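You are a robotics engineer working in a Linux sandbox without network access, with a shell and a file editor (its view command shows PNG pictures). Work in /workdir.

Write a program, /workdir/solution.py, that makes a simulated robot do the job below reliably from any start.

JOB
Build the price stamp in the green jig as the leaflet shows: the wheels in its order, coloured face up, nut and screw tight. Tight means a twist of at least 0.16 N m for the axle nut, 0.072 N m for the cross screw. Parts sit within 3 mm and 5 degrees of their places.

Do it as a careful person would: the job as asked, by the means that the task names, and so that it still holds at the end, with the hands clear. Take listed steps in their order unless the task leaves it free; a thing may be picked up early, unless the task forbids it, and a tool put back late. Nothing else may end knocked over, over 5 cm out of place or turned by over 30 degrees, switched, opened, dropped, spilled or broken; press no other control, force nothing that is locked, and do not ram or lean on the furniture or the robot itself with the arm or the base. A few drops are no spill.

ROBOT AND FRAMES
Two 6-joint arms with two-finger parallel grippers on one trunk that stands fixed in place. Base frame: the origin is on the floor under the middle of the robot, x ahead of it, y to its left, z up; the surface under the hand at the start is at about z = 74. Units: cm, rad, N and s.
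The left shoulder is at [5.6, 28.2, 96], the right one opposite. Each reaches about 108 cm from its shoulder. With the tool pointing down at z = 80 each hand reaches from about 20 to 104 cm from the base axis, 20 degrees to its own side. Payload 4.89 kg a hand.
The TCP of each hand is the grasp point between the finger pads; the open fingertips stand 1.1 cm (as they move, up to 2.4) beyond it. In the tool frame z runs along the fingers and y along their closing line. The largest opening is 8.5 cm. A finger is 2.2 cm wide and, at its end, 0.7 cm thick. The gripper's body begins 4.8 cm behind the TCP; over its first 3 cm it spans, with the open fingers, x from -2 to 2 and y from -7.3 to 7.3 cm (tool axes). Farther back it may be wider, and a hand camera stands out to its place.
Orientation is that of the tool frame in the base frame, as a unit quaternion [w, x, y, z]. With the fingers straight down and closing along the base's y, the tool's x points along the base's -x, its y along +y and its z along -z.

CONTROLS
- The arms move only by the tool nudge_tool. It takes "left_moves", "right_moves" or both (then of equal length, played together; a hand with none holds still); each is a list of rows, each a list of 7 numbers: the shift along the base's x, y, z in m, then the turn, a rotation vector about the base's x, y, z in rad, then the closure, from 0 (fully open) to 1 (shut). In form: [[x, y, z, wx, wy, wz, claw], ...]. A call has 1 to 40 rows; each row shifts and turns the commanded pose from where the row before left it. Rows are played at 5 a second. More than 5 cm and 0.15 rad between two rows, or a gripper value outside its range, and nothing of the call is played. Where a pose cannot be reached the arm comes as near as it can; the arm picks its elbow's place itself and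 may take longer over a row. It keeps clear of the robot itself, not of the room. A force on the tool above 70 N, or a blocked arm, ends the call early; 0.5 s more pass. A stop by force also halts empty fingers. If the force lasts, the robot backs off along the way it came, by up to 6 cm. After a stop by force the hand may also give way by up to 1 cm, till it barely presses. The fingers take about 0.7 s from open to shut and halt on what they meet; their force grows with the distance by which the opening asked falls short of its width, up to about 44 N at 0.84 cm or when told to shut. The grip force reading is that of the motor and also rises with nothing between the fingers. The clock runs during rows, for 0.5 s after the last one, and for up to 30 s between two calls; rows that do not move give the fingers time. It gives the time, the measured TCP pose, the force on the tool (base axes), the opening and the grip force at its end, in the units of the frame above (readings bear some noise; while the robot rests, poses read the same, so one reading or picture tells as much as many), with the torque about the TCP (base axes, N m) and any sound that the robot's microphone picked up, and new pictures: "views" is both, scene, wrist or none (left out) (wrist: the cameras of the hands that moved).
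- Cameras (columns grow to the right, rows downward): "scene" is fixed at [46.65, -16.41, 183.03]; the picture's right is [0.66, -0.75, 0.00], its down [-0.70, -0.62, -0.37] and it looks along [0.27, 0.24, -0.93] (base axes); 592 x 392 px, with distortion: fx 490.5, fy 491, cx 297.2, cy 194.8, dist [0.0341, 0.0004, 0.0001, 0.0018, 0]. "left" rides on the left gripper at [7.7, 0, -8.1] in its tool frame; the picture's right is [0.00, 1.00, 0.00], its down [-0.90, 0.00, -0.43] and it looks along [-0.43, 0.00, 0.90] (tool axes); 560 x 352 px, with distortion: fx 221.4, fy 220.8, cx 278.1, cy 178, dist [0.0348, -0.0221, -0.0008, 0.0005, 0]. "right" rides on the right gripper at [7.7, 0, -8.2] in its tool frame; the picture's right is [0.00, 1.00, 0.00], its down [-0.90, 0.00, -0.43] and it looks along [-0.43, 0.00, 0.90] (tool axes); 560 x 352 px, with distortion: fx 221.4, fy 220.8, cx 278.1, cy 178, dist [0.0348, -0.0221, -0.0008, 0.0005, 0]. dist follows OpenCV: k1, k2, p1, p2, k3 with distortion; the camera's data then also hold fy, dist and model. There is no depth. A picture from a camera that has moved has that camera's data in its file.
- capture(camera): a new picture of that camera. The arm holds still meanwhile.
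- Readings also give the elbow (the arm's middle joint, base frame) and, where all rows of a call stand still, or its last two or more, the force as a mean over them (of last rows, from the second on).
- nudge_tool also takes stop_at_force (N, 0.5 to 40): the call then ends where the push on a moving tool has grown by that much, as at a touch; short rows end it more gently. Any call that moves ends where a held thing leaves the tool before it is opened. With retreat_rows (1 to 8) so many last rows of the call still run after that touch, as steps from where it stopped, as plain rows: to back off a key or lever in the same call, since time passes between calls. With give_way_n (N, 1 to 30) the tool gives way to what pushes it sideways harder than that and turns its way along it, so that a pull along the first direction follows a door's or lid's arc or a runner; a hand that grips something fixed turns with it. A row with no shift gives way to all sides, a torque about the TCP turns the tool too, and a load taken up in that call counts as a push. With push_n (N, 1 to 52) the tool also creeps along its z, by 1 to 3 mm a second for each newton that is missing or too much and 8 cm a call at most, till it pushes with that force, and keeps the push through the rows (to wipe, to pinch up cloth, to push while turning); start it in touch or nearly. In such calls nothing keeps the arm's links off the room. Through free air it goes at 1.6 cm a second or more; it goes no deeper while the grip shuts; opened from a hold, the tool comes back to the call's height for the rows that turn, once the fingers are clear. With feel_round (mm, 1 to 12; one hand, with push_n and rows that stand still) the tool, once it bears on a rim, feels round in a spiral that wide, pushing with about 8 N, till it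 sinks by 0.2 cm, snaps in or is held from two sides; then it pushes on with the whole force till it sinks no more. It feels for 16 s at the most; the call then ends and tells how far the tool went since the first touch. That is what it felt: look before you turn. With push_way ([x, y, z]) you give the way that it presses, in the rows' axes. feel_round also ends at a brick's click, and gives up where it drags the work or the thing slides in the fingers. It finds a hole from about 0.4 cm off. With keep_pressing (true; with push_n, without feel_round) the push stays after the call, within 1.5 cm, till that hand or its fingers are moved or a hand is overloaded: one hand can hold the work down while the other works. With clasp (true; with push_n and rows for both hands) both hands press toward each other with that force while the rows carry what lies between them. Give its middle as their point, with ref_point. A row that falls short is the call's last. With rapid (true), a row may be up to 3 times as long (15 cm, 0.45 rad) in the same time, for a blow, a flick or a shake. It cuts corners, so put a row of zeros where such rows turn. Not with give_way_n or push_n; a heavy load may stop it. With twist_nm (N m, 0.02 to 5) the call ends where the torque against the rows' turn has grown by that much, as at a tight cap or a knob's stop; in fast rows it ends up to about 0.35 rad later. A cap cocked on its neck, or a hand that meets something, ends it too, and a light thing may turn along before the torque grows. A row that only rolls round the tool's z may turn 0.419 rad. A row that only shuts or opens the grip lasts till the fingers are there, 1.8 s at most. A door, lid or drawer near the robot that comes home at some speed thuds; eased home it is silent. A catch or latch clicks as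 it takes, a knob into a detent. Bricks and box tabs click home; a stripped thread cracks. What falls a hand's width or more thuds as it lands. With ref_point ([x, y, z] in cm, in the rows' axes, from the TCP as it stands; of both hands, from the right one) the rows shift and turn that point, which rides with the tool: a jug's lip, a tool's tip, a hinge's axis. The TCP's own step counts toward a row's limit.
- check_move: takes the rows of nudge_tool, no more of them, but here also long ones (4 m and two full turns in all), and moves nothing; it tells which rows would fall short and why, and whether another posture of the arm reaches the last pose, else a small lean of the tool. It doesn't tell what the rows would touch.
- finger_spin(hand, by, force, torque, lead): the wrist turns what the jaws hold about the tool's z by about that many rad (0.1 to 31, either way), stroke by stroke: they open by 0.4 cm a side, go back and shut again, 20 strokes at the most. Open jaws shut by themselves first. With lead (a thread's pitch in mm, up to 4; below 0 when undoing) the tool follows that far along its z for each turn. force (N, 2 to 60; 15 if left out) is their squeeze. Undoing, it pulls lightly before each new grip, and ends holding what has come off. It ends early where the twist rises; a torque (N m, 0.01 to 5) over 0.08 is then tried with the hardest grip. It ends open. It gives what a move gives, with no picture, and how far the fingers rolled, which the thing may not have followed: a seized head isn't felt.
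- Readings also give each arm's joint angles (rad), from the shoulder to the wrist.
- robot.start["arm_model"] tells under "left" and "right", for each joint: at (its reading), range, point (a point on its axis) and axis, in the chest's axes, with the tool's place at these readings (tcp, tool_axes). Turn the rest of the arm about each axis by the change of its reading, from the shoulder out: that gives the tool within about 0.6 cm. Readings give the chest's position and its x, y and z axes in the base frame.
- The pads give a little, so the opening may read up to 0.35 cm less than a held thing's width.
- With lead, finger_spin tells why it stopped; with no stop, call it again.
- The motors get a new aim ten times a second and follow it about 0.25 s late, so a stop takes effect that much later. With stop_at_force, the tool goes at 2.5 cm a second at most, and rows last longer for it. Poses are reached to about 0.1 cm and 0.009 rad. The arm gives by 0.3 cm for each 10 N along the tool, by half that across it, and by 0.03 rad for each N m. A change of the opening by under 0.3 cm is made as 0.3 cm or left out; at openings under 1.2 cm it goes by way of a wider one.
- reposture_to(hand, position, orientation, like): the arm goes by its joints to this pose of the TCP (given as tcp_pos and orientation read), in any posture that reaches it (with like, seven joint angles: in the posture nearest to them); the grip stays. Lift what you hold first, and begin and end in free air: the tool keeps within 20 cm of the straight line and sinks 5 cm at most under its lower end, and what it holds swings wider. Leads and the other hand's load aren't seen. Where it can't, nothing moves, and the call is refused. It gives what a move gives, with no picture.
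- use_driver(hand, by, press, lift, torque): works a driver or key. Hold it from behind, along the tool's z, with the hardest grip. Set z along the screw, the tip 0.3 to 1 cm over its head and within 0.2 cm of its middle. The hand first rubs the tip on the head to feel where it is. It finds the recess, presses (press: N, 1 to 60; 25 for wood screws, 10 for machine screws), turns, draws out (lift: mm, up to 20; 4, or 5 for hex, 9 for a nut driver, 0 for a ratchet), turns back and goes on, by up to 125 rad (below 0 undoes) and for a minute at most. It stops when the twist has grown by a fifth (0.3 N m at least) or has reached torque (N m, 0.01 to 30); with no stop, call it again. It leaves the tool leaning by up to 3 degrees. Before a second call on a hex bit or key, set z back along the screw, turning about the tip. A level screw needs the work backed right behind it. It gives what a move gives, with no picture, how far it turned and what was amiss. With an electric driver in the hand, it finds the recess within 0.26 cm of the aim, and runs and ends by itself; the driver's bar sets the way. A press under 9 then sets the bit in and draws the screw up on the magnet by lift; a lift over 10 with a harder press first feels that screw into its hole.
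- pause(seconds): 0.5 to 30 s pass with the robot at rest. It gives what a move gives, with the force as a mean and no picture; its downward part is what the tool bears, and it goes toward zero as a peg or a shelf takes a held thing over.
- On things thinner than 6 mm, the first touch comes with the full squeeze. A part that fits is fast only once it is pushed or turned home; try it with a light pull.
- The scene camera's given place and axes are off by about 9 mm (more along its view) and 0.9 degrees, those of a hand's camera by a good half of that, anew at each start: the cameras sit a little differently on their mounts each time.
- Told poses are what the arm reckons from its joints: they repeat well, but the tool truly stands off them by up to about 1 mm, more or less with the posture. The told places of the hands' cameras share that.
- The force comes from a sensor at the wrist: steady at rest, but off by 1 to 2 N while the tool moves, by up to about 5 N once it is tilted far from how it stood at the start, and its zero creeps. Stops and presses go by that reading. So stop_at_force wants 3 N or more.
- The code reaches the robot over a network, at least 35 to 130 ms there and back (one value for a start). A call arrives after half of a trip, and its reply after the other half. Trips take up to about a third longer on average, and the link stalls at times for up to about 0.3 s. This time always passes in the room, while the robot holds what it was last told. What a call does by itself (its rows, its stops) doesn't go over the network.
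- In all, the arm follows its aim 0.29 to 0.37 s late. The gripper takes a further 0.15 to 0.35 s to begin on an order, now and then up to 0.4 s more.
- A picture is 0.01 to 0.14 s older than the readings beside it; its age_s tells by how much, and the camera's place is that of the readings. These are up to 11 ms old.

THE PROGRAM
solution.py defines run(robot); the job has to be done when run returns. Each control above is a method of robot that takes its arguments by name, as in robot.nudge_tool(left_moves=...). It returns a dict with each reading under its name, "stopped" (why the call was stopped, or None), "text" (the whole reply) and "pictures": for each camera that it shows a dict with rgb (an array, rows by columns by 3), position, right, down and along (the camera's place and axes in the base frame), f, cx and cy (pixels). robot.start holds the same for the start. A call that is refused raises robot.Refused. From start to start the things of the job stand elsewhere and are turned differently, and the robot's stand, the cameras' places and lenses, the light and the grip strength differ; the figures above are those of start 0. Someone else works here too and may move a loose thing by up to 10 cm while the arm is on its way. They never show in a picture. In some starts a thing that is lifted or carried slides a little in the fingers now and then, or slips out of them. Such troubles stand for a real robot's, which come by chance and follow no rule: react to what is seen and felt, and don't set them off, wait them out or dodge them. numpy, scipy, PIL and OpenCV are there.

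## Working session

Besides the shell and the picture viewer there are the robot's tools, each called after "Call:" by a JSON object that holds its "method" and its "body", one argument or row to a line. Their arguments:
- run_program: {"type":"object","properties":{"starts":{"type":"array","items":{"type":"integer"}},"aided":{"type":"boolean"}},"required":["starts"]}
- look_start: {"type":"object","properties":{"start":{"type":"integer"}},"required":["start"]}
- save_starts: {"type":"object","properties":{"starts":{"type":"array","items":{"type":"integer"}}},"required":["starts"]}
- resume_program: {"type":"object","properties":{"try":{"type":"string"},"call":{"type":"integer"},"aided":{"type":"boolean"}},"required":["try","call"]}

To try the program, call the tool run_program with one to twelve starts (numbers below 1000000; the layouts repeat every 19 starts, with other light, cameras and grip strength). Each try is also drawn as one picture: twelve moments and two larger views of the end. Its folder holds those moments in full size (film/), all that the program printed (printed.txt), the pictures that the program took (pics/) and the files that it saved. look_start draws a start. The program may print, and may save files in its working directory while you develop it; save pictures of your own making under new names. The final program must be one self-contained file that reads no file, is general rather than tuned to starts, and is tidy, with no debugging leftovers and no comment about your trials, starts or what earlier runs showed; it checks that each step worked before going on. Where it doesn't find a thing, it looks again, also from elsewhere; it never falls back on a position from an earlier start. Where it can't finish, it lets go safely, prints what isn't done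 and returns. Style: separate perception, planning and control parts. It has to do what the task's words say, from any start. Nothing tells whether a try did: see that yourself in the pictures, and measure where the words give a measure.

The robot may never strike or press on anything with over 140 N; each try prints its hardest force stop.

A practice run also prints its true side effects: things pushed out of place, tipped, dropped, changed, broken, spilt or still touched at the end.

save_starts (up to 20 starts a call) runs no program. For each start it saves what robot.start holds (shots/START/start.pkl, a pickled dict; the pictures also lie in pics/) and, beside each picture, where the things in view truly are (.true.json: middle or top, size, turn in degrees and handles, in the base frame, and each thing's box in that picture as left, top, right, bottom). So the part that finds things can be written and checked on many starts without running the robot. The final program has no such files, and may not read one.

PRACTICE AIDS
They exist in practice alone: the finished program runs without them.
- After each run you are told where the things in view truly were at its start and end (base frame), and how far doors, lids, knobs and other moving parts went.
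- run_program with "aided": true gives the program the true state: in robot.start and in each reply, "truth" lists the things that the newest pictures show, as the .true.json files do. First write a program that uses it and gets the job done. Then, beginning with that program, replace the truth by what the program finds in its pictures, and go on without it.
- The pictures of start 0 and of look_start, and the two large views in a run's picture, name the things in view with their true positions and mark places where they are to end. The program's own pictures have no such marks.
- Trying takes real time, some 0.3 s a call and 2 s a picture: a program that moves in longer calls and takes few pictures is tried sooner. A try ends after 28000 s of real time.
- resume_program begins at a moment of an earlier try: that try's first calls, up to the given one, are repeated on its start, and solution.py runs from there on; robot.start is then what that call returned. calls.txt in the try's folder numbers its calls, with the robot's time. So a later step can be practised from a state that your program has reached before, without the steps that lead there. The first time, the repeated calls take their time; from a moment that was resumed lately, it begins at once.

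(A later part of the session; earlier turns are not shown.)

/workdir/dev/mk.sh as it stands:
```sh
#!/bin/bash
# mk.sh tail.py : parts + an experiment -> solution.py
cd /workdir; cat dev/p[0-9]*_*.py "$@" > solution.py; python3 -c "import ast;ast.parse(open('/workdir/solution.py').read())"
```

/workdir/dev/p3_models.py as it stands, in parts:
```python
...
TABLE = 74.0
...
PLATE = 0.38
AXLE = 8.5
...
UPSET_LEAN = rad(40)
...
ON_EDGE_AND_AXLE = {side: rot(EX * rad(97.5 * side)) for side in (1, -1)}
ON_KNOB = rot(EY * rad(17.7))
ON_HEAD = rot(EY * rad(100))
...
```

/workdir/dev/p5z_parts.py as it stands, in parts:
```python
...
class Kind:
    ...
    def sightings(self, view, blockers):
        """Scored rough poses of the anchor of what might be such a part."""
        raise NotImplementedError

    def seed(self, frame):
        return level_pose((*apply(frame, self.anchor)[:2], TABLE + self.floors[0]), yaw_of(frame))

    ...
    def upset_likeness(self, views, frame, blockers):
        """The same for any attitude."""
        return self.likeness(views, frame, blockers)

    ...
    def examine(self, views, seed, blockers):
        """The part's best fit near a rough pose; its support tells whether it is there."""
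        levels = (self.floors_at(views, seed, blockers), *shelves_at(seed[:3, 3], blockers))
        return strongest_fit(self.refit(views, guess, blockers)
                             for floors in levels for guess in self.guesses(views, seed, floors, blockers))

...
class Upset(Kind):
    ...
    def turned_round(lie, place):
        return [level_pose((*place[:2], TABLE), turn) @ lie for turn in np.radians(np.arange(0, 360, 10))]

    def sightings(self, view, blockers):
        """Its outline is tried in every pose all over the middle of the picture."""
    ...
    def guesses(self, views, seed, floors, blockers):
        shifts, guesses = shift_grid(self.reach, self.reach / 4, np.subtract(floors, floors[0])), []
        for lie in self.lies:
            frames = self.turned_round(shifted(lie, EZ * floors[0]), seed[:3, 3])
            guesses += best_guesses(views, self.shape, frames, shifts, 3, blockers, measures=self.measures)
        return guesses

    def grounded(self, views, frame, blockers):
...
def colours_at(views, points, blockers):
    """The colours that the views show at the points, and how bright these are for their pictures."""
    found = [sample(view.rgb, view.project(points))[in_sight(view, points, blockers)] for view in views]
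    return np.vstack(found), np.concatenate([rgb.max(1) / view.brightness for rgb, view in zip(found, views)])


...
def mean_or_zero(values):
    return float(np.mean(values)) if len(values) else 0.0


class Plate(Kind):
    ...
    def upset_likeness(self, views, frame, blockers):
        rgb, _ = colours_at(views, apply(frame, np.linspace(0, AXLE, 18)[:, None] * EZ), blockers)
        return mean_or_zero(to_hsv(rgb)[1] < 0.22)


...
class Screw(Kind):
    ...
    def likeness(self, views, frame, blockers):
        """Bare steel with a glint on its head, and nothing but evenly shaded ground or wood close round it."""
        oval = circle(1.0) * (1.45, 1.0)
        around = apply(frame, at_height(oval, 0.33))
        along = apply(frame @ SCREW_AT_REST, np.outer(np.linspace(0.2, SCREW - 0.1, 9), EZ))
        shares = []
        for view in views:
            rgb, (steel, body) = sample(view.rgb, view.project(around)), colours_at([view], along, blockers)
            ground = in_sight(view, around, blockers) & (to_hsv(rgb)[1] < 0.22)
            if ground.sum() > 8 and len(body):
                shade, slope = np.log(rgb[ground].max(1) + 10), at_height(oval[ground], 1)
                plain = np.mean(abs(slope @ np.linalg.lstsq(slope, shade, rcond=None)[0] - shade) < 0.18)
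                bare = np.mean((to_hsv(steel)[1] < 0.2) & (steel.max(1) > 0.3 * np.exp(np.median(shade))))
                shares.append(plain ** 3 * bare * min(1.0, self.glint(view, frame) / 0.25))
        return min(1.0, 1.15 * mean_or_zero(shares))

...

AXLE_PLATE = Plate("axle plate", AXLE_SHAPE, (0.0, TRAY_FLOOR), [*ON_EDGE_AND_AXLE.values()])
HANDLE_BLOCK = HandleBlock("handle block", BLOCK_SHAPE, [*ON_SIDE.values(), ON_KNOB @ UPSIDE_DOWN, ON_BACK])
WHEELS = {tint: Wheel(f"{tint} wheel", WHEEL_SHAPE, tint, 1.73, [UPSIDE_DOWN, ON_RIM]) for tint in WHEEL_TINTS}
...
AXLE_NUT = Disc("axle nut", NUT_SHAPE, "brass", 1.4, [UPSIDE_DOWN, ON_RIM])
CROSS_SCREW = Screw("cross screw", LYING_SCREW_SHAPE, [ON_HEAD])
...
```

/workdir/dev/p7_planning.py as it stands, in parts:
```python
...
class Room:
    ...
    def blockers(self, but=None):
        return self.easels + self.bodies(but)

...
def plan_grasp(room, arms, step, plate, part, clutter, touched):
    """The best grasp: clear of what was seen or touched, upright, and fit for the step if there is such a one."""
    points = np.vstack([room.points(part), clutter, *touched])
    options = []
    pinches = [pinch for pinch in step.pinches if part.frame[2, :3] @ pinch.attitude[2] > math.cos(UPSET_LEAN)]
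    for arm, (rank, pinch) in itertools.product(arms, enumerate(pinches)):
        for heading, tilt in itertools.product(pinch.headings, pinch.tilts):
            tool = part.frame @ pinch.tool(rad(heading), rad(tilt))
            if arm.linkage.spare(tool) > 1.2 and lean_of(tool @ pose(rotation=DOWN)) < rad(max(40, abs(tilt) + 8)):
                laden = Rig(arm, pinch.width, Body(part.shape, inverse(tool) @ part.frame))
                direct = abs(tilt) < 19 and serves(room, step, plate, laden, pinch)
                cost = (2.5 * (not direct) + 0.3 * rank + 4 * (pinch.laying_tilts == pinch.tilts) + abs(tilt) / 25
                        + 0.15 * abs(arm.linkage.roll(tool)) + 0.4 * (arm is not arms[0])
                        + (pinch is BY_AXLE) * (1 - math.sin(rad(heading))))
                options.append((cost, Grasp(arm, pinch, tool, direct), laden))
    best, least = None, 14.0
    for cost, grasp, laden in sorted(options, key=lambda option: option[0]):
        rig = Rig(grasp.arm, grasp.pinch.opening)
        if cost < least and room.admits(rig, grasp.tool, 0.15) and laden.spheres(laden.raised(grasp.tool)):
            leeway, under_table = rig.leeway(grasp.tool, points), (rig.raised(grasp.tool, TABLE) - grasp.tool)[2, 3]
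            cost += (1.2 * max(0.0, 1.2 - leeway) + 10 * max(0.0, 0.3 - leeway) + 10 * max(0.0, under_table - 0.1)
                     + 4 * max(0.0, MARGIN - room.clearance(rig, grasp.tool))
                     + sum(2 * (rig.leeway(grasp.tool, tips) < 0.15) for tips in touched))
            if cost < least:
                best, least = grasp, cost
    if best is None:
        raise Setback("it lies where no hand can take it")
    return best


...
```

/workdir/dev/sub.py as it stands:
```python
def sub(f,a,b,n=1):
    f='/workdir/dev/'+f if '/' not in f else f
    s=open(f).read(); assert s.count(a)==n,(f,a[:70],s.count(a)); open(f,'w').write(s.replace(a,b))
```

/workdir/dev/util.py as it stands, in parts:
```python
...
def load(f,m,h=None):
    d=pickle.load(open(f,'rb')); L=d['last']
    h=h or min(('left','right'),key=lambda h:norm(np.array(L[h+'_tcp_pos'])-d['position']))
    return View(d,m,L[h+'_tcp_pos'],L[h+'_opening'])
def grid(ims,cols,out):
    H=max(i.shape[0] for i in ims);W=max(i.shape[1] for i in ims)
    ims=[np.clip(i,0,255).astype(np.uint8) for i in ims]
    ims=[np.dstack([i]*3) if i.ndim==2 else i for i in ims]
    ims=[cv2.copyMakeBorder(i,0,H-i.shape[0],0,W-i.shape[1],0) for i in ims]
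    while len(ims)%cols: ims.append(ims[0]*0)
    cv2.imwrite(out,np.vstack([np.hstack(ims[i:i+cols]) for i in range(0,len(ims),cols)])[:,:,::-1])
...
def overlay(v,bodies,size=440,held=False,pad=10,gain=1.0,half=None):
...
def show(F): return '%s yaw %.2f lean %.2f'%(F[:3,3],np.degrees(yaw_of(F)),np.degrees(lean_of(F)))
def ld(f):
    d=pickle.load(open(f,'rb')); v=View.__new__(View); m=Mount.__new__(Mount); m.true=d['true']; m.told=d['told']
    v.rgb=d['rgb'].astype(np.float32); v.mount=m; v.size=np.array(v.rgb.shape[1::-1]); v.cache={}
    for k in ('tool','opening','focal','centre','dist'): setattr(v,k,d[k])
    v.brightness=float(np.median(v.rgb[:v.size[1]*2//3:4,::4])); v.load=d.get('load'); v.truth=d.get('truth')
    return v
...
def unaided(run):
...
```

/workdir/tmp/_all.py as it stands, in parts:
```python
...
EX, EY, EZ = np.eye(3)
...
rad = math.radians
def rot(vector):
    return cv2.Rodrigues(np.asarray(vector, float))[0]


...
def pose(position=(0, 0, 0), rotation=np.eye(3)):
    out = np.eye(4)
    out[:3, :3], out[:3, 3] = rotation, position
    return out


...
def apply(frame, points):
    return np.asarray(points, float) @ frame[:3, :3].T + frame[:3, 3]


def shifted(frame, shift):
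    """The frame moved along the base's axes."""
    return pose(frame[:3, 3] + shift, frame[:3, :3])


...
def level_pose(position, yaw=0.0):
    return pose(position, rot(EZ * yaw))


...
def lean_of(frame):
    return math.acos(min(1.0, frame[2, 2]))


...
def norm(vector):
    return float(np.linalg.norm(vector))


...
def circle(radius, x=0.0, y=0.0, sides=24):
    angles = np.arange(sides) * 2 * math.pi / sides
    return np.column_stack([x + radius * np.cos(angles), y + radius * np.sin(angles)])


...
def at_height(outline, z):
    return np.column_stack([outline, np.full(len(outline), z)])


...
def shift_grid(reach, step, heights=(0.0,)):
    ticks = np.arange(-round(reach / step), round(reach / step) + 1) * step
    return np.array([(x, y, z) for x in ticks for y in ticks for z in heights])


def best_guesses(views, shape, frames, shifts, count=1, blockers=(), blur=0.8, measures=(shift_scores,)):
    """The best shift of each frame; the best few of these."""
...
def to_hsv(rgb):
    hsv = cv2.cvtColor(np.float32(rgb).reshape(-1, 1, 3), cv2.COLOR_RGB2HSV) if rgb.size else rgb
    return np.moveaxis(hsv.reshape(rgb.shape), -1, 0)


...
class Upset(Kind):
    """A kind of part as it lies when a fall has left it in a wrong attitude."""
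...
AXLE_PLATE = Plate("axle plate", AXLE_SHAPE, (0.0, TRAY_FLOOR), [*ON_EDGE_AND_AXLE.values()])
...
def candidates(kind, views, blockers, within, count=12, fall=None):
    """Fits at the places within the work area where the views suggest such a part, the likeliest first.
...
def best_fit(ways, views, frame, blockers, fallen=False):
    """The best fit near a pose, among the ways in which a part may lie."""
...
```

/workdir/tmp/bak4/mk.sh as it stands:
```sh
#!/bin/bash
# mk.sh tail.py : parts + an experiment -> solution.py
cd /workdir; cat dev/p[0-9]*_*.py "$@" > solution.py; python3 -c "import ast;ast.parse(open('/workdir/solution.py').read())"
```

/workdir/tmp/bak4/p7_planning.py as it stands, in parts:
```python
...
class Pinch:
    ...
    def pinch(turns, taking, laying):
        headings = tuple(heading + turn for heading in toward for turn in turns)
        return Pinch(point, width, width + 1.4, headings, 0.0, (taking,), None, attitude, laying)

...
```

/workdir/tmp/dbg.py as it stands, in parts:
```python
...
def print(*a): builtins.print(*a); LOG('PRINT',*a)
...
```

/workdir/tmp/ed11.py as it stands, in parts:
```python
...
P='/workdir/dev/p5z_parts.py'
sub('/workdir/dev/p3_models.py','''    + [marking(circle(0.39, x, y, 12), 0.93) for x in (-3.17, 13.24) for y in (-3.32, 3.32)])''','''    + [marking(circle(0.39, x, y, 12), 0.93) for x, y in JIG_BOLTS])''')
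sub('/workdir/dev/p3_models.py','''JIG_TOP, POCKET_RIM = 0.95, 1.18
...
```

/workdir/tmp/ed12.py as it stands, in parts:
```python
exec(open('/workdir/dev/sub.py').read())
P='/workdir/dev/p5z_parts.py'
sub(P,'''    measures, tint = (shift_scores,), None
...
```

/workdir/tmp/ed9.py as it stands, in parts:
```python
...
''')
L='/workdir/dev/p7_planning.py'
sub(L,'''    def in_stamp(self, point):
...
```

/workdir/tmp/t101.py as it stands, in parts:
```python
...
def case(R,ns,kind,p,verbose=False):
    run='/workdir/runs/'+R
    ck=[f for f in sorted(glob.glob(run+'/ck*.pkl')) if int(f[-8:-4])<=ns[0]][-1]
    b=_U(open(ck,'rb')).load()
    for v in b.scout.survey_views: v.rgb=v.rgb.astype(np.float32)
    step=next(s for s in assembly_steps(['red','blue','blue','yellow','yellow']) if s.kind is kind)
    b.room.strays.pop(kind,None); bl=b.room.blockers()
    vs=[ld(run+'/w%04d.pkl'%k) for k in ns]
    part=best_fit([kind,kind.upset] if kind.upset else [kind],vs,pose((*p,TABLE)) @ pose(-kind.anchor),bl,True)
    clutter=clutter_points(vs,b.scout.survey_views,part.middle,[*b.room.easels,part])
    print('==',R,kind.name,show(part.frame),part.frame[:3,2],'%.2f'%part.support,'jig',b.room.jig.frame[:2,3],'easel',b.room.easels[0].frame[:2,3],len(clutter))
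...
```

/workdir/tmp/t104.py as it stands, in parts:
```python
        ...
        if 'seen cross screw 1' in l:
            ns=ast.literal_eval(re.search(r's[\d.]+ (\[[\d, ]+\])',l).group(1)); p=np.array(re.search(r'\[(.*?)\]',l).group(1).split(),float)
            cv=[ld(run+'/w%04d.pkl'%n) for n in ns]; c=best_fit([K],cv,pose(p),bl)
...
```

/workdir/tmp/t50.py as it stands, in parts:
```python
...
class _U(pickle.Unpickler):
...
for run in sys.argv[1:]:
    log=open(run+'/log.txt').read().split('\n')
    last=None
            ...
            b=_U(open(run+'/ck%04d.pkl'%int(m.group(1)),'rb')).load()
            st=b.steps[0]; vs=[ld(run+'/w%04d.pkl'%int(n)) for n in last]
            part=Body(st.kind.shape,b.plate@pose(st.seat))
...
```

View /workdir/tmp/a.png

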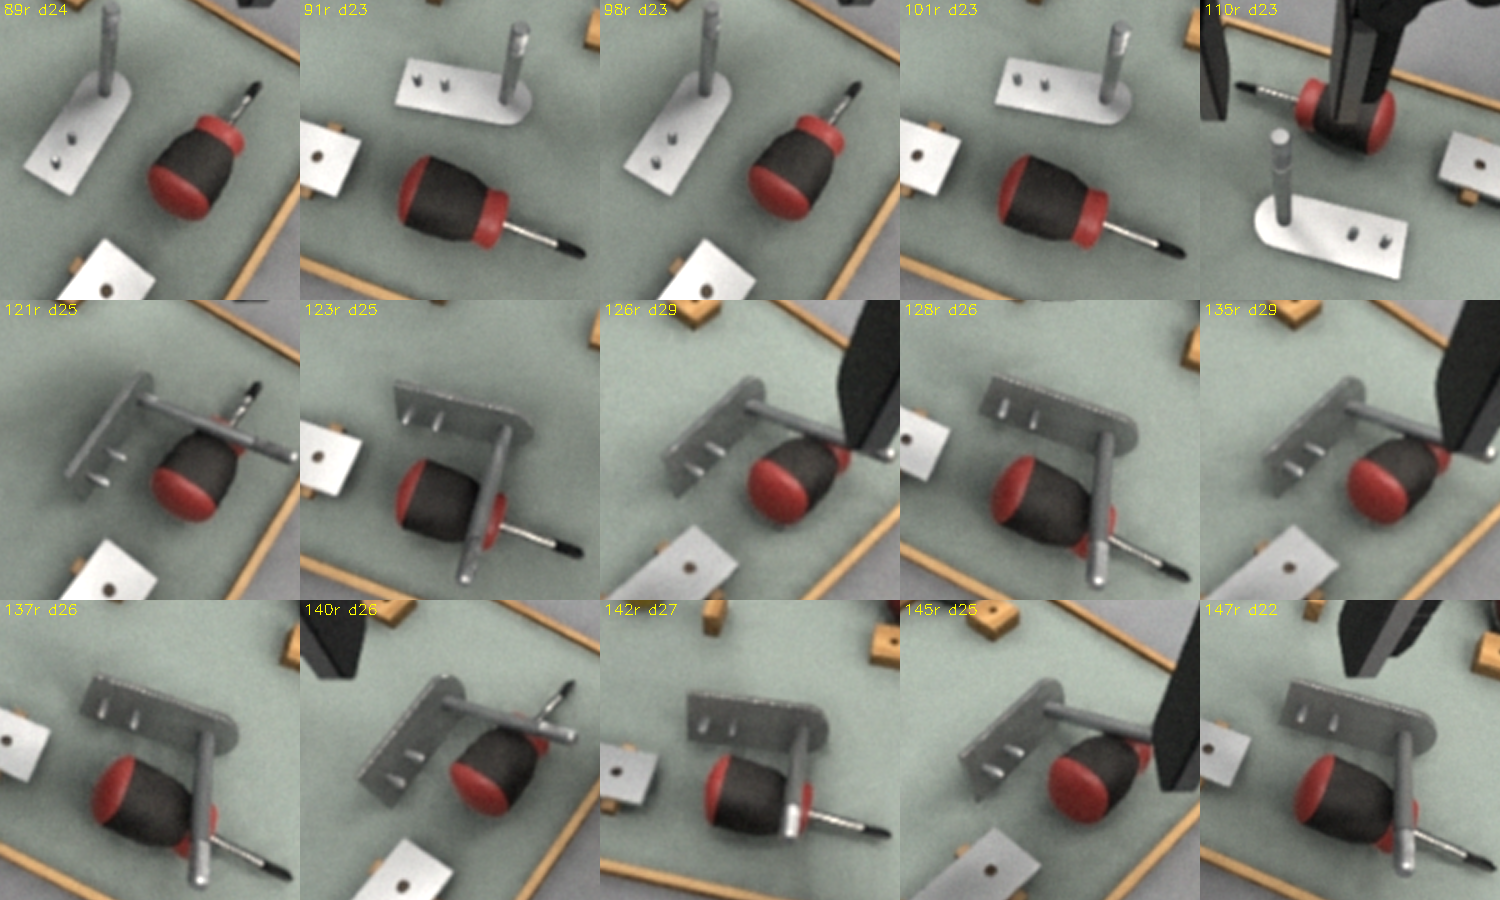

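```bash
cd /workdir; export OMP_NUM_THREADS=1 OPENBLAS_NUM_THREADS=1; cat > tmp/t106.py <<'E'
import pickle,numpy as np
np.set_printoptions(precision=2,suppress=True,linewidth=200)
D=pickle.load(open('/workdir/tmp/scr0.pkl','rb'))+pickle.load(open('/workdir/tmp/scr1.pkl','rb'))
def res(sh,o,h2):
    A=np.column_stack([o,np.ones(len(o))]+([o[:,0]*o[:,1],o[:,0]**2] if h2 else []))
    return A@np.linalg.lstsq(A,sh,rcond=None)[0]-sh
var={'old':lambda s,o:np.mean(abs(res(s,o,0))<0.18)**3,
 'h2':lambda s,o:np.mean(abs(res(s,o,1))<0.18)**3,
 'h2.14':lambda s,o:np.mean(abs(res(s,o,1))<0.14)**3,
 '.25':lambda s,o:np.mean(abs(res(s,o,0))<0.25)**3,
 'soft':lambda s,o:np.mean(np.clip((0.4-abs(res(s,o,0)))/0.25,0,1))**3}
for name,f in var.items():
    out={}
    for run,typ,pos,mid,base,rows in D:
        l=min(1,1.15*np.mean([f(s,o)*b for s,o,b in rows])) if rows else 0
        out.setdefault((typ,bool(pos)),[]).append(base*l)
    print(name)
    for k in sorted(out): print('  ',k,len(out[k]),np.sort(out[k])[:9] if k[1] else np.sort(out[k])[::-1][:14])
E
python3 tmp/t106.py
cat > tmp/t107.py <<'E'
exec(open('/workdir/dev/util.py').read())
import time
V,jig,easel=unaided('051_start131'); bl=[jig,easel]
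K=AXLE_PLATE
K.upset=Upset(K,[rot(EX*rad(a)) for a in eval(sys.argv[1])])
t=time.time(); c=candidates(K.upset,[V[121],V[123]],bl,lambda p:True,fall=level_pose((55.5,-25.5,80),rad(119)))
print([(np.round(b.middle).tolist(),round(float(b.support),2)) for b in c[:4]],time.time()-t)
ims=[]
for ns in ((121,123),(140,142),(145,147)):
    vs=[V[n] for n in ns]; b=best_fit([K,K.upset],vs,c[0].frame,bl,True); print(show(b.frame),b.frame[:3,2],b.support)
    ims+=[overlay(v,[b],300,gain=140/v.brightness) for v in vs]
grid(ims,6,'/workdir/tmp/a.png')
E
python3 tmp/t107.py "(97.5,-97.5,72,-72)"
```

```text
old
   ('far', False) 254 [0.46 0.37 0.34 0.31 0.3  0.29 0.28 0.26 0.26 0.26 0.26 0.25 0.24 0.24]
   ('far', True) 30 [0.56 0.62 0.67 0.69 0.7  0.71 0.71 0.72 0.72]
   ('near', True) 59 [0.27 0.39 0.46 0.47 0.53 0.56 0.58 0.59 0.61]
h2
   ('far', False) 254 [0.49 0.37 0.36 0.36 0.36 0.35 0.32 0.32 0.3  0.29 0.29 0.28 0.27 0.26]
   ('far', True) 30 [0.56 0.62 0.67 0.69 0.7  0.71 0.71 0.72 0.72]
   ('near', True) 59 [0.53 0.56 0.58 0.59 0.61 0.63 0.64 0.64 0.64]
h2.14
   ('far', False) 254 [0.49 0.37 0.35 0.33 0.31 0.3  0.29 0.28 0.27 0.27 0.25 0.25 0.25 0.24]
   ('far', True) 30 [0.56 0.62 0.67 0.69 0.7  0.71 0.71 0.72 0.72]
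   ('near', True) 59 [0.53 0.56 0.58 0.59 0.61 0.63 0.64 0.64 0.64]
.25
   ('far', False) 254 [0.46 0.38 0.38 0.37 0.37 0.36 0.34 0.34 0.34 0.32 0.31 0.3  0.3  0.29]
   ('far', True) 30 [0.59 0.62 0.67 0.69 0.7  0.71 0.71 0.72 0.72]
   ('near', True) 59 [0.46 0.5  0.53 0.56 0.58 0.59 0.61 0.63 0.64]
soft
   ('far', False) 254 [0.48 0.37 0.37 0.36 0.36 0.35 0.33 0.33 0.32 0.31 0.3  0.3  0.3  0.3 ]
   ('far', True) 30 [0.59 0.62 0.67 0.69 0.7  0.71 0.71 0.72 0.72]
   ('near', True) 59 [0.53 0.53 0.53 0.56 0.58 0.59 0.61 0.62 0.63]
[([47.0, -21.0, 75.0], 0.52), ([49.0, -25.0, 75.0], 0.51), ([50.0, -28.0, 75.0], 0.42), ([48.0, -23.0, 75.0], 0.41)] 53.181474447250366
[ 44.208 -24.675  75.815] yaw 111.35 lean 93.46 [ 0.93   0.363 -0.06 ] 0.4687033842007319
[ 43.829 -24.758  75.554] yaw 110.90 lean 91.23 [ 0.934  0.356 -0.022] 0.3509940430521965
[ 42.015 -19.455  75.539] yaw -72.22 lean 76.87 [0.908 0.352 0.227] 0.36350687344868976
```

View /workdir/tmp/a.png

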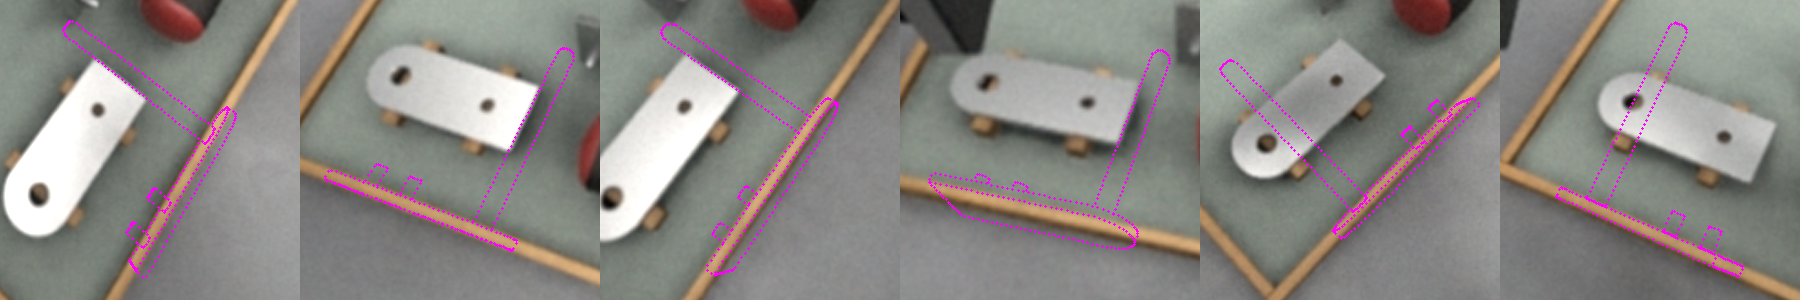

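```bash
cd /workdir; export OMP_NUM_THREADS=1 OPENBLAS_NUM_THREADS=1; python3 - <<'E'
exec(open('/workdir/dev/sub.py').read())
f='p5z_parts.py'
sub(f,'''                shade, slope = np.log(rgb[ground].max(1) + 10), at_height(oval[ground], 1)
                plain = np.mean(abs(slope @ np.linalg.lstsq(slope, shade, rcond=None)[0] - shade) < 0.18)
''','''                shade, (x, y) = np.log(rgb[ground].max(1) + 10), oval[ground].T
                smooth = np.column_stack([np.ones_like(x), x, y, x * y, x * x])
                plain = np.mean(abs(smooth @ np.linalg.lstsq(smooth, shade, rcond=None)[0] - shade) < 0.14)
''')
sub(f,"nothing but evenly shaded ground","nothing but softly shaded ground")
E
cat > tmp/t108.py <<'E'
exec(open('/workdir/dev/util.py').read())
import time
V,jig,easel=unaided('051_start131'); bl=[jig,easel]
K=AXLE_PLATE
K.upset=Upset(K,[rot(EX*rad(a)) for a in (97.5,-97.5,72,-72)])
ims=[]
for ns in ((121,123),(140,142),(145,147)):
    vs=[V[n] for n in ns]; b=K.upset.examine(vs,pose((50.9,-26.9,74)),bl); print(show(b.frame),b.frame[:3,2],b.middle,b.support,K.upset_likeness(vs,b.frame,bl))
    ims+=[overlay(v,[b],300,gain=140/v.brightness) for v in vs]
grid(ims,6,'/workdir/tmp/a.png')
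for n in (121,123):
    s=sorted(K.upset.sightings(V[n],bl),key=lambda s:-s[0])
    print([(round(float(a),2),np.round(f[:2,3],1).tolist()) for a,f in s[:12]], [(i,round(float(a),2),np.round(f[:2,3],1).tolist()) for i,(a,f) in enumerate(s) if norm(f[:2,3]-(50.9,-26.9))<2])
E
python3 tmp/t108.py
```

```text
[ 55.213 -27.479  76.185] yaw 111.47 lean 73.25 [-0.893 -0.347  0.288] [ 50.578 -26.811  77.376] 0.4066288471221924 0.9444444444444444
[ 55.631 -27.226  75.866] yaw 114.20 lean 73.56 [-0.88  -0.38   0.283] [ 50.947 -26.747  76.956] 0.553809192445543 0.9444444444444444
[ 55.606 -27.234  75.894] yaw 116.02 lean 71.43 [-0.852 -0.416  0.318] [ 50.976 -26.933  77.245] 0.7425786852836609 1.0
[(0.56, [60.6, -11.4]), (0.54, [52.6, -34.6]), (0.52, [60.2, -37.8]), (0.5, [50.2, -28.6]), (0.5, [45.4, -15.8]), (0.5, [55.8, -13.4]), (0.49, [51.8, -32.6]), (0.49, [63.8, -36.6]), (0.48, [50.2, -15.8]), (0.47, [50.6, -29.4]), (0.47, [49.0, -25.0]), (0.46, [67.4, -39.0])] [(3, 0.5, [50.2, -28.6])]
[(0.65, [52.6, -35.1]), (0.56, [49.8, -27.1]), (0.55, [50.6, -33.9]), (0.53, [69.4, -21.1]), (0.53, [45.4, -15.9]), (0.53, [44.6, -35.5]), (0.53, [67.8, -9.5]), (0.5, [51.4, -31.5]), (0.49, [47.4, -20.7]), (0.47, [49.0, -25.1]), (0.47, [48.2, -23.5]), (0.46, [63.0, -28.7])] [(1, 0.56, [49.8, -27.1]), (17, 0.4, [50.2, -28.7])]
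```

View /workdir/tmp/a.png

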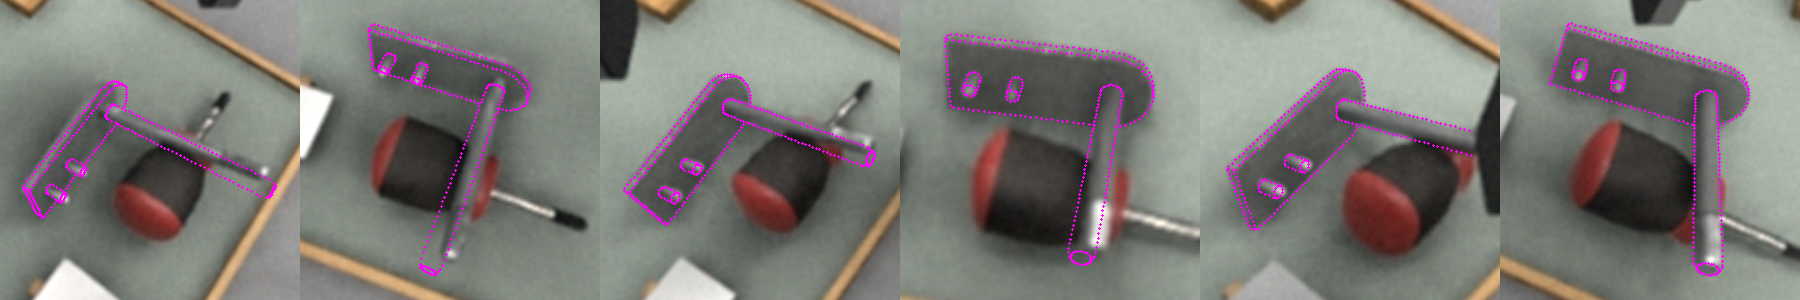

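```bash
cd /workdir; export OMP_NUM_THREADS=1 OPENBLAS_NUM_THREADS=1; python3 - <<'E'
exec(open('/workdir/dev/sub.py').read())
f='p5z_parts.py'
sub(f,'''        shifts, guesses = shift_grid(self.reach, self.reach / 4, np.subtract(floors, floors[0])), []
        for lie in self.lies:
            frames = self.turned_round(shifted(lie, EZ * floors[0]), seed[:3, 3])
            guesses += best_guesses(views, self.shape, frames, shifts, 3, blockers, measures=self.measures)
        return guesses
''','''        """For each attitude a coarse search in a blurred picture, and a fine one round its best few poses."""
        coarse = shift_grid(2 * self.reach, self.reach / 2.5, np.subtract(floors, floors[0]))
        fine, guesses = shift_grid(self.reach / 2, self.reach / 4, (-0.25, 0, 0.25)), []
        for lie in self.lies:
            frames = self.turned_round(shifted(lie, EZ * floors[0]), seed[:3, 3])
            for frame in best_guesses(views, self.shape, frames, coarse, 3, blockers, 1.2, self.measures):
                pivot = apply(frame, self.anchor)
                turns = [level_pose(pivot, rad(turn)) @ shifted(frame, -pivot) for turn in (-6, -3, 0, 3, 6)]
                guesses += best_guesses(views, self.shape, turns, fine, 1, blockers, measures=self.measures)
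        return guesses
''')
sub(f,'''        rgb, _ = colours_at(views, apply(frame, np.linspace(0, AXLE, 18)[:, None] * EZ), blockers)
        return mean_or_zero(to_hsv(rgb)[1] < 0.22)
''','''        axle, face = np.linspace(0, AXLE, 18)[:, None] * EZ, at_height(circle(1) * (3, 1) + (2.3, 0), PLATE)
        return min(mean_or_zero(to_hsv(colours_at(views, apply(frame, points), blockers)[0])[1] < 0.22)
                   for points in (axle, face))
''')
sub(f,"[*ON_EDGE_AND_AXLE.values()])","[*ON_EDGE_AND_AXLE.values(), *AXLE_PROPPED])")
sub('p3_models.py',"ON_KNOB = ","AXLE_PROPPED = [rot(EX * rad(72 * side)) for side in (1, -1)]\nON_KNOB = ")
sub('p7_planning.py',"if part.frame[2, :3] @ pinch.attitude[2] > math.cos(UPSET_LEAN)]","if part.frame[2, :3] @ pinch.attitude[2] > math.cos(rad(50))]")
E
(sed -n 1,9p tmp/t50.py; cat <<'E'
import ast,time
def old(self, views, seed, floors, blockers):
    shifts, guesses = shift_grid(self.reach, self.reach / 4, np.subtract(floors, floors[0])), []
    for lie in self.lies:
        frames = self.turned_round(shifted(lie, EZ * floors[0]), seed[:3, 3])
        guesses += best_guesses(views, self.shape, frames, shifts, 3, blockers, measures=self.measures)
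    return guesses
new=Upset.guesses; rng=np.random.default_rng(0)
KS={k.name:k for k in (AXLE_PLATE,HANDLE_BLOCK,AXLE_NUT,CROSS_SCREW,*WHEELS.values())}
for run in sorted(glob.glob('/workdir/runs/04[79]_start*'))[int(sys.argv[1])::2]:
    armed=False; done=[]
    for l in open(run+'/log.txt'):
        if 'DROP' in l: armed=True
        m=re.search(r'#(\d+)\s+seen (.*) 2 .* (\[[\d, ]+\]) \| true (.*) (\[.*\]) y\S+ l(\d+)',l)
        if armed and m and m.group(2).split()[-1]==m.group(4).split()[-1] and int(m.group(6))>40:
            armed=False; K=KS[m.group(2)]; ns=ast.literal_eval(m.group(3))[:2]; c=np.array(ast.literal_eval(m.group(5)))
            if done.count(K.name)>=2: continue
            done.append(K.name)
            ck=[f for f in sorted(glob.glob(run+'/ck*.pkl')) if int(f[-8:-4])<=ns[0]][-1]
            b=_U(open(ck,'rb')).load(); b.room.strays.pop(K,None); bl=b.room.blockers()
            vs=[ld(run+'/w%04d.pkl'%k) for k in ns]
            p=np.array(re.search(r'\[(.*?)\]',l).group(1).split(),float)
            Upset.guesses=old
            # reference: a fit from the true middle
            ref=max((K.upset.examine(vs,pose((*(c[:2]+d),TABLE)),bl) for d in ((0,0),)),key=lambda x:x.support)
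            a=rng.uniform(0,6.28); seed=pose((*(apply(ref.frame,K.upset.anchor)[:2]+K.reach*1.3*np.array([math.cos(a),math.sin(a)])),TABLE))
            s=''
            for g in (old,new):
                Upset.guesses=g; t=time.time(); x=K.upset.examine(vs,seed,bl); s+='  | s%.2f e%.1f l%3.0f %.1fs'%(x.support,norm(x.middle-c),np.degrees(lean_of(x.frame)),time.time()-t)
            print(run[-11:],ns[0],'%-13s'%K.name,'l%3s'%m.group(6),'ref s%.2f e%.1f'%(ref.support,norm(ref.middle-c)),s,flush=True)
E
) > tmp/t109.py; time (python3 tmp/t109.py 0 > tmp/o0 & python3 tmp/t109.py 1 > tmp/o1; wait); sort -k3,4 tmp/o0 tmp/o1
```

```text
/047_start7 630 axle nut      l180 ref s0.89 e0.2   | s0.91 e0.2 l180 0.9s  | s0.89 e0.2 l179 1.3s
/049_start0 425 axle nut      l180 ref s0.95 e0.1   | s0.95 e0.1 l179 0.8s  | s0.94 e0.1 l179 1.2s
/049_start0 475 axle nut      l180 ref s0.94 e0.2   | s0.94 e0.2 l179 0.8s  | s0.95 e0.2 l179 1.2s
049_start17 409 axle nut      l155 ref s0.88 e0.1   | s0.88 e0.1 l156 0.8s  | s0.88 e0.1 l156 1.1s
049_start17 482 axle nut      l180 ref s0.91 e0.2   | s0.90 e0.2 l179 0.9s  | s0.90 e0.1 l179 1.4s
049_start18 489 axle nut      l 90 ref s0.55 e0.4   | s0.52 e0.3 l 88 0.9s  | s0.56 e0.4 l 92 1.2s
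049_start18 645 axle nut      l126 ref s0.52 e0.2   | s0.63 e0.9 l160 0.7s  | s0.54 e0.7 l169 1.3s
/047_start0 154 axle plate    l104 ref s0.44 e0.3   | s0.44 e0.4 l103 4.4s  | s0.52 e0.2 l 98 5.9s
/047_start0 276 axle plate    l 98 ref s0.74 e0.1   | s0.64 e0.2 l 97 2.2s  | s0.73 e0.2 l 98 2.9s
/047_start1 152 axle plate    l 98 ref s0.57 e0.3   | s0.58 e0.3 l 99 2.4s  | s0.59 e0.2 l 98 3.2s
/049_start4 119 axle plate    l 80 ref s0.53 e0.6   | s0.51 e1.4 l 97 2.6s  | s0.53 e0.6 l 72 3.3s
/049_start4 227 axle plate    l 98 ref s0.41 e0.6   | s0.50 e0.2 l 98 2.2s  | s0.53 e0.1 l 98 3.0s
049_start12 140 axle plate    l 98 ref s0.62 e0.1   | s0.57 e0.3 l101 2.2s  | s0.61 e0.1 l 98 3.2s
049_start12 246 axle plate    l105 ref s0.33 e1.3   | s0.34 e1.7 l 71 2.0s  | s0.36 e1.0 l 81 3.3s
/047_start4 839 blue wheel    l163 ref s0.96 e0.1   | s0.93 e0.1 l163 0.9s  | s0.95 e0.1 l162 1.2s
/047_start6 959 blue wheel    l180 ref s0.95 e0.1   | s0.89 e0.1 l179 0.6s  | s0.94 e0.1 l180 0.9s
049_start15 503 blue wheel    l 90 ref s0.74 e0.1   | s0.70 e0.1 l 90 0.9s  | s0.67 e0.2 l 89 1.3s
/049_start1 357 cross screw   l 80 ref s0.38 e1.0   | s0.48 e0.6 l101 0.8s  | s0.38 e1.2 l101 1.2s
/049_start1 404 cross screw   l 80 ref s0.45 e0.8   | s0.24 e1.1 l 86 0.7s  | s0.46 e0.7 l 98 1.1s
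/049_start2 375 cross screw   l 90 ref s0.37 e0.9   | s0.36 e0.9 l102 1.3s  | s0.45 e0.6 l102 2.1s
047_start11 340 cross screw   l 80 ref s0.56 e0.8   | s0.56 e0.8 l102 0.9s  | s0.54 e1.1 l104 1.3s
047_start11 389 cross screw   l180 ref s0.74 e0.1   | s0.75 e0.1 l 99 1.2s  | s0.74 e0.1 l 99 1.7s
/047_start0 492 handle block  l 90 ref s0.37 e0.9   | s0.92 e0.1 l 90 2.2s  | s0.92 e0.1 l 90 3.0s
/047_start0 539 handle block  l 90 ref s0.16 e3.2   | s0.29 e0.8 l 95 2.2s  | s0.91 e0.1 l 90 3.1s
/047_start2 200 handle block  l 90 ref s0.37 e0.8   | s0.69 e0.0 l 90 2.6s  | s0.69 e0.0 l 90 3.6s
/047_start2 249 handle block  l129 ref s0.38 e1.5   | s0.50 e0.7 l 79 2.3s  | s0.49 e0.7 l101 3.1s
/047_start3 138 handle block  l 90 ref s0.17 e1.0   | s0.42 e1.1 l 91 4.1s  | s0.70 e0.1 l 88 5.2s
/047_start3 213 handle block  l162 ref s0.05 e3.8   | s0.30 e0.6 l163 1.8s  | s0.80 e0.1 l162 2.6s
/047_start5 172 red wheel     l180 ref s0.96 e0.1   | s0.96 e0.1 l180 0.9s  | s0.96 e0.1 l180 1.2s
/047_start5 270 red wheel     l180 ref s0.99 e0.1   | s0.99 e0.1 l180 0.9s  | s0.99 e0.1 l180 1.3s
/049_start3 162 red wheel     l180 ref s0.83 e0.1   | s0.83 e0.1 l178 1.0s  | s0.83 e0.1 l178 1.3s
/049_start3 260 red wheel     l 90 ref s0.54 e0.1   | s0.51 e0.3 l 84 0.8s  | s0.54 e0.1 l 90 1.0s
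049_start14 186 red wheel     l180 ref s0.98 e0.1   | s0.98 e0.1 l180 0.9s  | s0.98 e0.1 l180 1.2s
049_start14 263 red wheel     l 90 ref s0.71 e0.1   | s0.72 e0.1 l 90 0.9s  | s0.70 e0.1 l 90 1.2s
049_start16 422 red wheel     l180 ref s0.91 e0.2   | s0.89 e0.1 l178 1.0s  | s0.92 e0.2 l178 1.3s
real	1m42.003s
user	2m58.158s
sys	0m0.654s
```

```bash
cd /workdir; dev/mk.sh tmp/dbg.py; awk 'length>120' dev/p*.py
```

```text
(no output)
```

Call:
{"method": "run_program", "body": {
  "starts": [131,133],
  "aided": true
}}

```text
start 131: the program ran to its end; ended at 1915 s after 826 calls; force stops 0; side effects: none; picture: runs/053_start131/film.png
truly, at the start (base frame, cm): axle plate middle [55.8, -24.2, 78.7], turned 119.0 degrees; handle block middle [69.8, -25.0, 76.7], turned -133.0 degrees; cover plate middle [47.2, -19.0, 75.5], turned -69.0 degrees; type wheel middle [60.3, 18.7, 74.9], turned 147.0 degrees; spacer middle [76.4, 34.2, 75.5], turned -90.0 degrees; type wheel middle [66.7, 43.0, 74.4], turned -179.0 degrees; spacer middle [76.4, 28.4, 75.5], turned -90.0 degrees; type wheel middle [77.9, -9.2, 74.4], turned -81.0 degrees; spacer middle [76.4, 22.6, 75.5], turned -90.0 degrees; type wheel middle [88.2, 37.1, 74.4], turned 30.0 degrees; spacer middle [76.4, 16.8, 75.5], turned -90.0 degrees; type wheel middle [39.6, 19.7, 74.4], turned 70.0 degrees; axle nut middle [59.5, -13.1, 75.2], turned -70.0 degrees; cross screw middle [77.1, -49.0, 74.3], turned -81.0 degrees; stubby screwdriver middle [51.4, -29.7, 76.1], turned -69.0 degrees; frame tray middle [55.6, -22.7, 75.1], turned -69.0 degrees
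truly, at the end (base frame, cm): axle plate middle [69.8, 1.2, 79.2], turned -90.0 degrees; handle block middle [69.9, -3.9, 78.5], turned -89.0 degrees; cover plate middle [69.8, 1.2, 81.8], turned -89.0 degrees; type wheel middle [69.8, 3.5, 75.8], turned 102.0 degrees; type wheel middle [69.9, 3.5, 77.1], turned 60.0 degrees; type wheel middle [69.8, 3.4, 78.4], turned -148.0 degrees; type wheel middle [69.8, 3.5, 81.0], turned -147.0 degrees; type wheel middle [69.8, 3.5, 79.7], turned -3.0 degrees; axle nut middle [69.8, 3.5, 82.7], turned -109.0 degrees; cross screw middle [69.9, -0.8, 81.5], turned -130.0 degrees; stubby screwdriver middle [51.6, -29.7, 76.1], turned -70.0 degrees; frame tray middle [55.6, -22.7, 75.1], turned -69.0 degrees; type wheel tray middle [68.8, 25.5, 74.8], turned -90.0 degrees; letter s block middle [62.0, -57.9, 75.7], turned -94.0 degrees; letter y block middle [62.0, -63.3, 75.7], turned -90.0 degrees
red wheel: it slipped out of the fingers; trying again
yellow wheel: it is no longer where it was seen; trying again
The stamp is built.

start 133: the program ran to its end; ended at 1974 s after 827 calls; force stops 0; side effects: none; picture: runs/053_start133/film.png
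truly, at the start (base frame, cm): axle plate middle [66.3, 1.4, 78.2], turned 71.0 degrees; handle block middle [78.2, -40.8, 76.5], turned 143.0 degrees; cover plate middle [72.3, -16.0, 75.5], turned -90.0 degrees; type wheel middle [54.4, 20.3, 74.4], turned -22.0 degrees; spacer middle [86.4, 39.2, 75.5], turned -90.0 degrees; type wheel middle [86.4, 13.9, 74.4], turned -33.0 degrees; spacer middle [86.4, 33.4, 75.5], turned -90.0 degrees; type wheel middle [64.8, 10.4, 74.4], turned -62.0 degrees; spacer middle [86.4, 27.6, 75.5], turned -90.0 degrees; type wheel middle [75.6, 25.6, 74.9], turned 166.0 degrees; spacer middle [86.4, 21.8, 75.5], turned -90.0 degrees; type wheel middle [77.1, 38.5, 74.9], turned -127.0 degrees; axle nut middle [98.8, -22.4, 74.7], turned 62.0 degrees; cross screw middle [78.6, -8.4, 74.3], turned -65.0 degrees; type wheel tray middle [78.8, 30.5, 74.8], turned -90.0 degrees; stubby screwdriver middle [72.3, -27.5, 76.1], turned -90.0 degrees
truly, at the end (base frame, cm): axle plate middle [79.8, 6.2, 79.2], turned -90.0 degrees; handle block middle [79.8, 1.1, 78.5], turned -90.0 degrees; cover plate middle [79.8, 6.2, 81.8], turned -92.0 degrees; type wheel middle [79.8, 8.4, 75.8], turned -112.0 degrees; type wheel middle [79.8, 8.5, 78.4], turned 160.0 degrees; type wheel middle [79.8, 8.5, 77.1], turned -133.0 degrees; type wheel middle [79.8, 8.4, 81.0], turned 99.0 degrees; type wheel middle [79.8, 8.5, 79.7], turned 142.0 degrees; axle nut middle [79.8, 8.5, 82.7], turned 2.0 degrees; cross screw middle [79.8, 4.2, 81.5], turned -123.0 degrees; stubby screwdriver middle [72.5, -27.5, 76.1], turned -91.0 degrees; letter s block middle [72.0, -52.9, 75.7], turned -94.0 degrees
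The stamp is built.
```

```bash
cd /workdir; grep -n "cross screw" runs/053_start133/log.txt | cut -c1-190 | head; tail -5 solution.py | cut -c1-120; diff <(cat tmp/bak6/p[0-9]*_*.py) <(cat dev/p[0-9]*_*.py); sed -n 108,124p runs/051_start131/calls.txt | tr '\n' ';'; ls runs/051_start131/pics | sed -n 1,400p | grep png | tr '\n' ' ' | cut -c600-1100
```

```text
209:  1299 #577 STEP cross screw 
211:  1332 #602  leads cross screw Screw 12 [([79.0, -8.0], 0.8), ([72.0, -31.0], 0.2), ([72.0, -28.0], 0.15), ([73.0, -28.0], 0.14)] 12s
212:  1354 #607  seen cross screw 1 [78.63 -8.35 74.  ] y173.0 l0.0 z [ 0. -0.  1.] s0.71 [604, 607] | true cross screw [78.6, -8.4, 74.3] y-65.0 l80
220:  1408 #630  seen cross screw 1 [62.69  4.45 74.  ] y108.0 l0.0 z [-0. -0.  1.] s0.59 [627, 630] | true cross screw [62.9, 4.5, 74.3] y-117.0 l80
            try: b.assemble(); print('built')
            except (Setback,Impasse) as e: print('Stopped',e)
            b.stand_back()
        else: _run(Rec(robot))
    except Exception: LOG(traceback.format_exc()); raise
336a337
> AXLE_PROPPED = [rot(EX * rad(72 * side)) for side in (1, -1)]
901c902,904
<         shifts, guesses = shift_grid(self.reach, self.reach / 4, np.subtract(floors, floors[0])), []
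---
>         """For each attitude a coarse search in a blurred picture, and a fine one round its best few poses."""
>         coarse = shift_grid(2 * self.reach, self.reach / 2.5, np.subtract(floors, floors[0]))
>         fine, guesses = shift_grid(self.reach / 2, self.reach / 4, (-0.25, 0, 0.25)), []
904c907,910
<             guesses += best_guesses(views, self.shape, frames, shifts, 3, blockers, measures=self.measures)
---
>             for frame in best_guesses(views, self.shape, frames, coarse, 3, blockers, 1.2, self.measures):
>                 pivot = apply(frame, self.anchor)
>                 turns = [level_pose(pivot, rad(turn)) @ shifted(frame, -pivot) for turn in (-6, -3, 0, 3, 6)]
>                 guesses += best_guesses(views, self.shape, turns, fine, 1, blockers, measures=self.measures)
961,962c967,969
<         rgb, _ = colours_at(views, apply(frame, np.linspace(0, AXLE, 18)[:, None] * EZ), blockers)
<         return mean_or_zero(to_hsv(rgb)[1] < 0.22)
---
>         axle, face = np.linspace(0, AXLE, 18)[:, None] * EZ, at_height(circle(1) * (3, 1) + (2.3, 0), PLATE)
>         return min(mean_or_zero(to_hsv(colours_at(views, apply(frame, points), blockers)[0])[1] < 0.22)
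>                    for points in (axle, face))
1125c1132
<         """Bare steel with a glint on its head, and nothing but evenly shaded ground or wood close round it."""
---
>         """Bare steel with a glint on its head, and nothing but softly shaded ground or wood close round it."""
1134,1135c1141,1143
<                 shade, slope = np.log(rgb[ground].max(1) + 10), at_height(oval[ground], 1)
<                 plain = np.mean(abs(slope @ np.linalg.lstsq(slope, shade, rcond=None)[0] - shade) < 0.18)
---
>                 shade, (x, y) = np.log(rgb[ground].max(1) + 10), oval[ground].T
>                 smooth = np.column_stack([np.ones_like(x), x, y, x * y, x * x])
>                 plain = np.mean(abs(smooth @ np.linalg.lstsq(smooth, shade, rcond=None)[0] - shade) < 0.14)
1193c1201
< AXLE_PLATE = Plate("axle plate", AXLE_SHAPE, (0.0, TRAY_FLOOR), [*ON_EDGE_AND_AXLE.values()])
---
> AXLE_PLATE = Plate("axle plate", AXLE_SHAPE, (0.0, TRAY_FLOOR), [*ON_EDGE_AND_AXLE.values(), *AXLE_PROPPED])
1719c1727
<     pinches = [pinch for pinch in step.pinches if part.frame[2, :3] @ pinch.attitude[2] > math.cos(UPSET_LEAN)]
---
>     pinches = [pinch for pinch in step.pinches if part.frame[2, :3] @ pinch.attitude[2] > math.cos(rad(50))]
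108 204.7 s nudge_tool;109 204.8 s capture;110 211.3 s nudge_tool;111 211.4 s capture;112 214.5 s nudge_tool;113 214.6 s capture;114 221.9 s nudge_tool;115 222.0 s capture;116 225.1 s nudge_tool;117 225.2 s capture;118 257.9 s nudge_tool;119 258.0 s capture;120 261.1 s nudge_tool;121 261.2 s capture;122 267.2 s nudge_tool;123 267.3 s capture;124 270.4 s nudge_tool;23_right.png 126_right.png 128_right.png 130_right.png 133_right.png 135_right.png 137_right.png 140_right.png 142_right.png 145_right.png 147_right.png 149_right.png 151_right.png 154_right.png 156_right.png 158_right.png 161_right.png 163_right.png 165_right.png 167_right.png 170_right.png 173_right.png 175_right.png 177_right.png 179_right.png 181_right.png 183_right.png 185_right.png 188_right.png 191_left.png 193_left.png 195_left.png 197_left.png 199_left.png 201_left.png 204_left.png 206_l
```

```bash
cd /workdir; dev/mk.sh; python3 -m py_compile solution.py && echo compiles; awk 'length>120' solution.py | wc -l; grep -nE "open\(|pickle|truth|LOG|RESUME" solution.py; tail -4 solution.py; cp solution.py tmp/solution_054.py; mkdir -p tmp/bak7; cp dev/p*.py tmp/bak7/
```

```text
compiles
0
        print("The stamp is built.")
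    except Exception as trouble:
        print(f"Stopped: {trouble}. Not done: {builder.left_to_do()}.")
    builder.stand_back()
```

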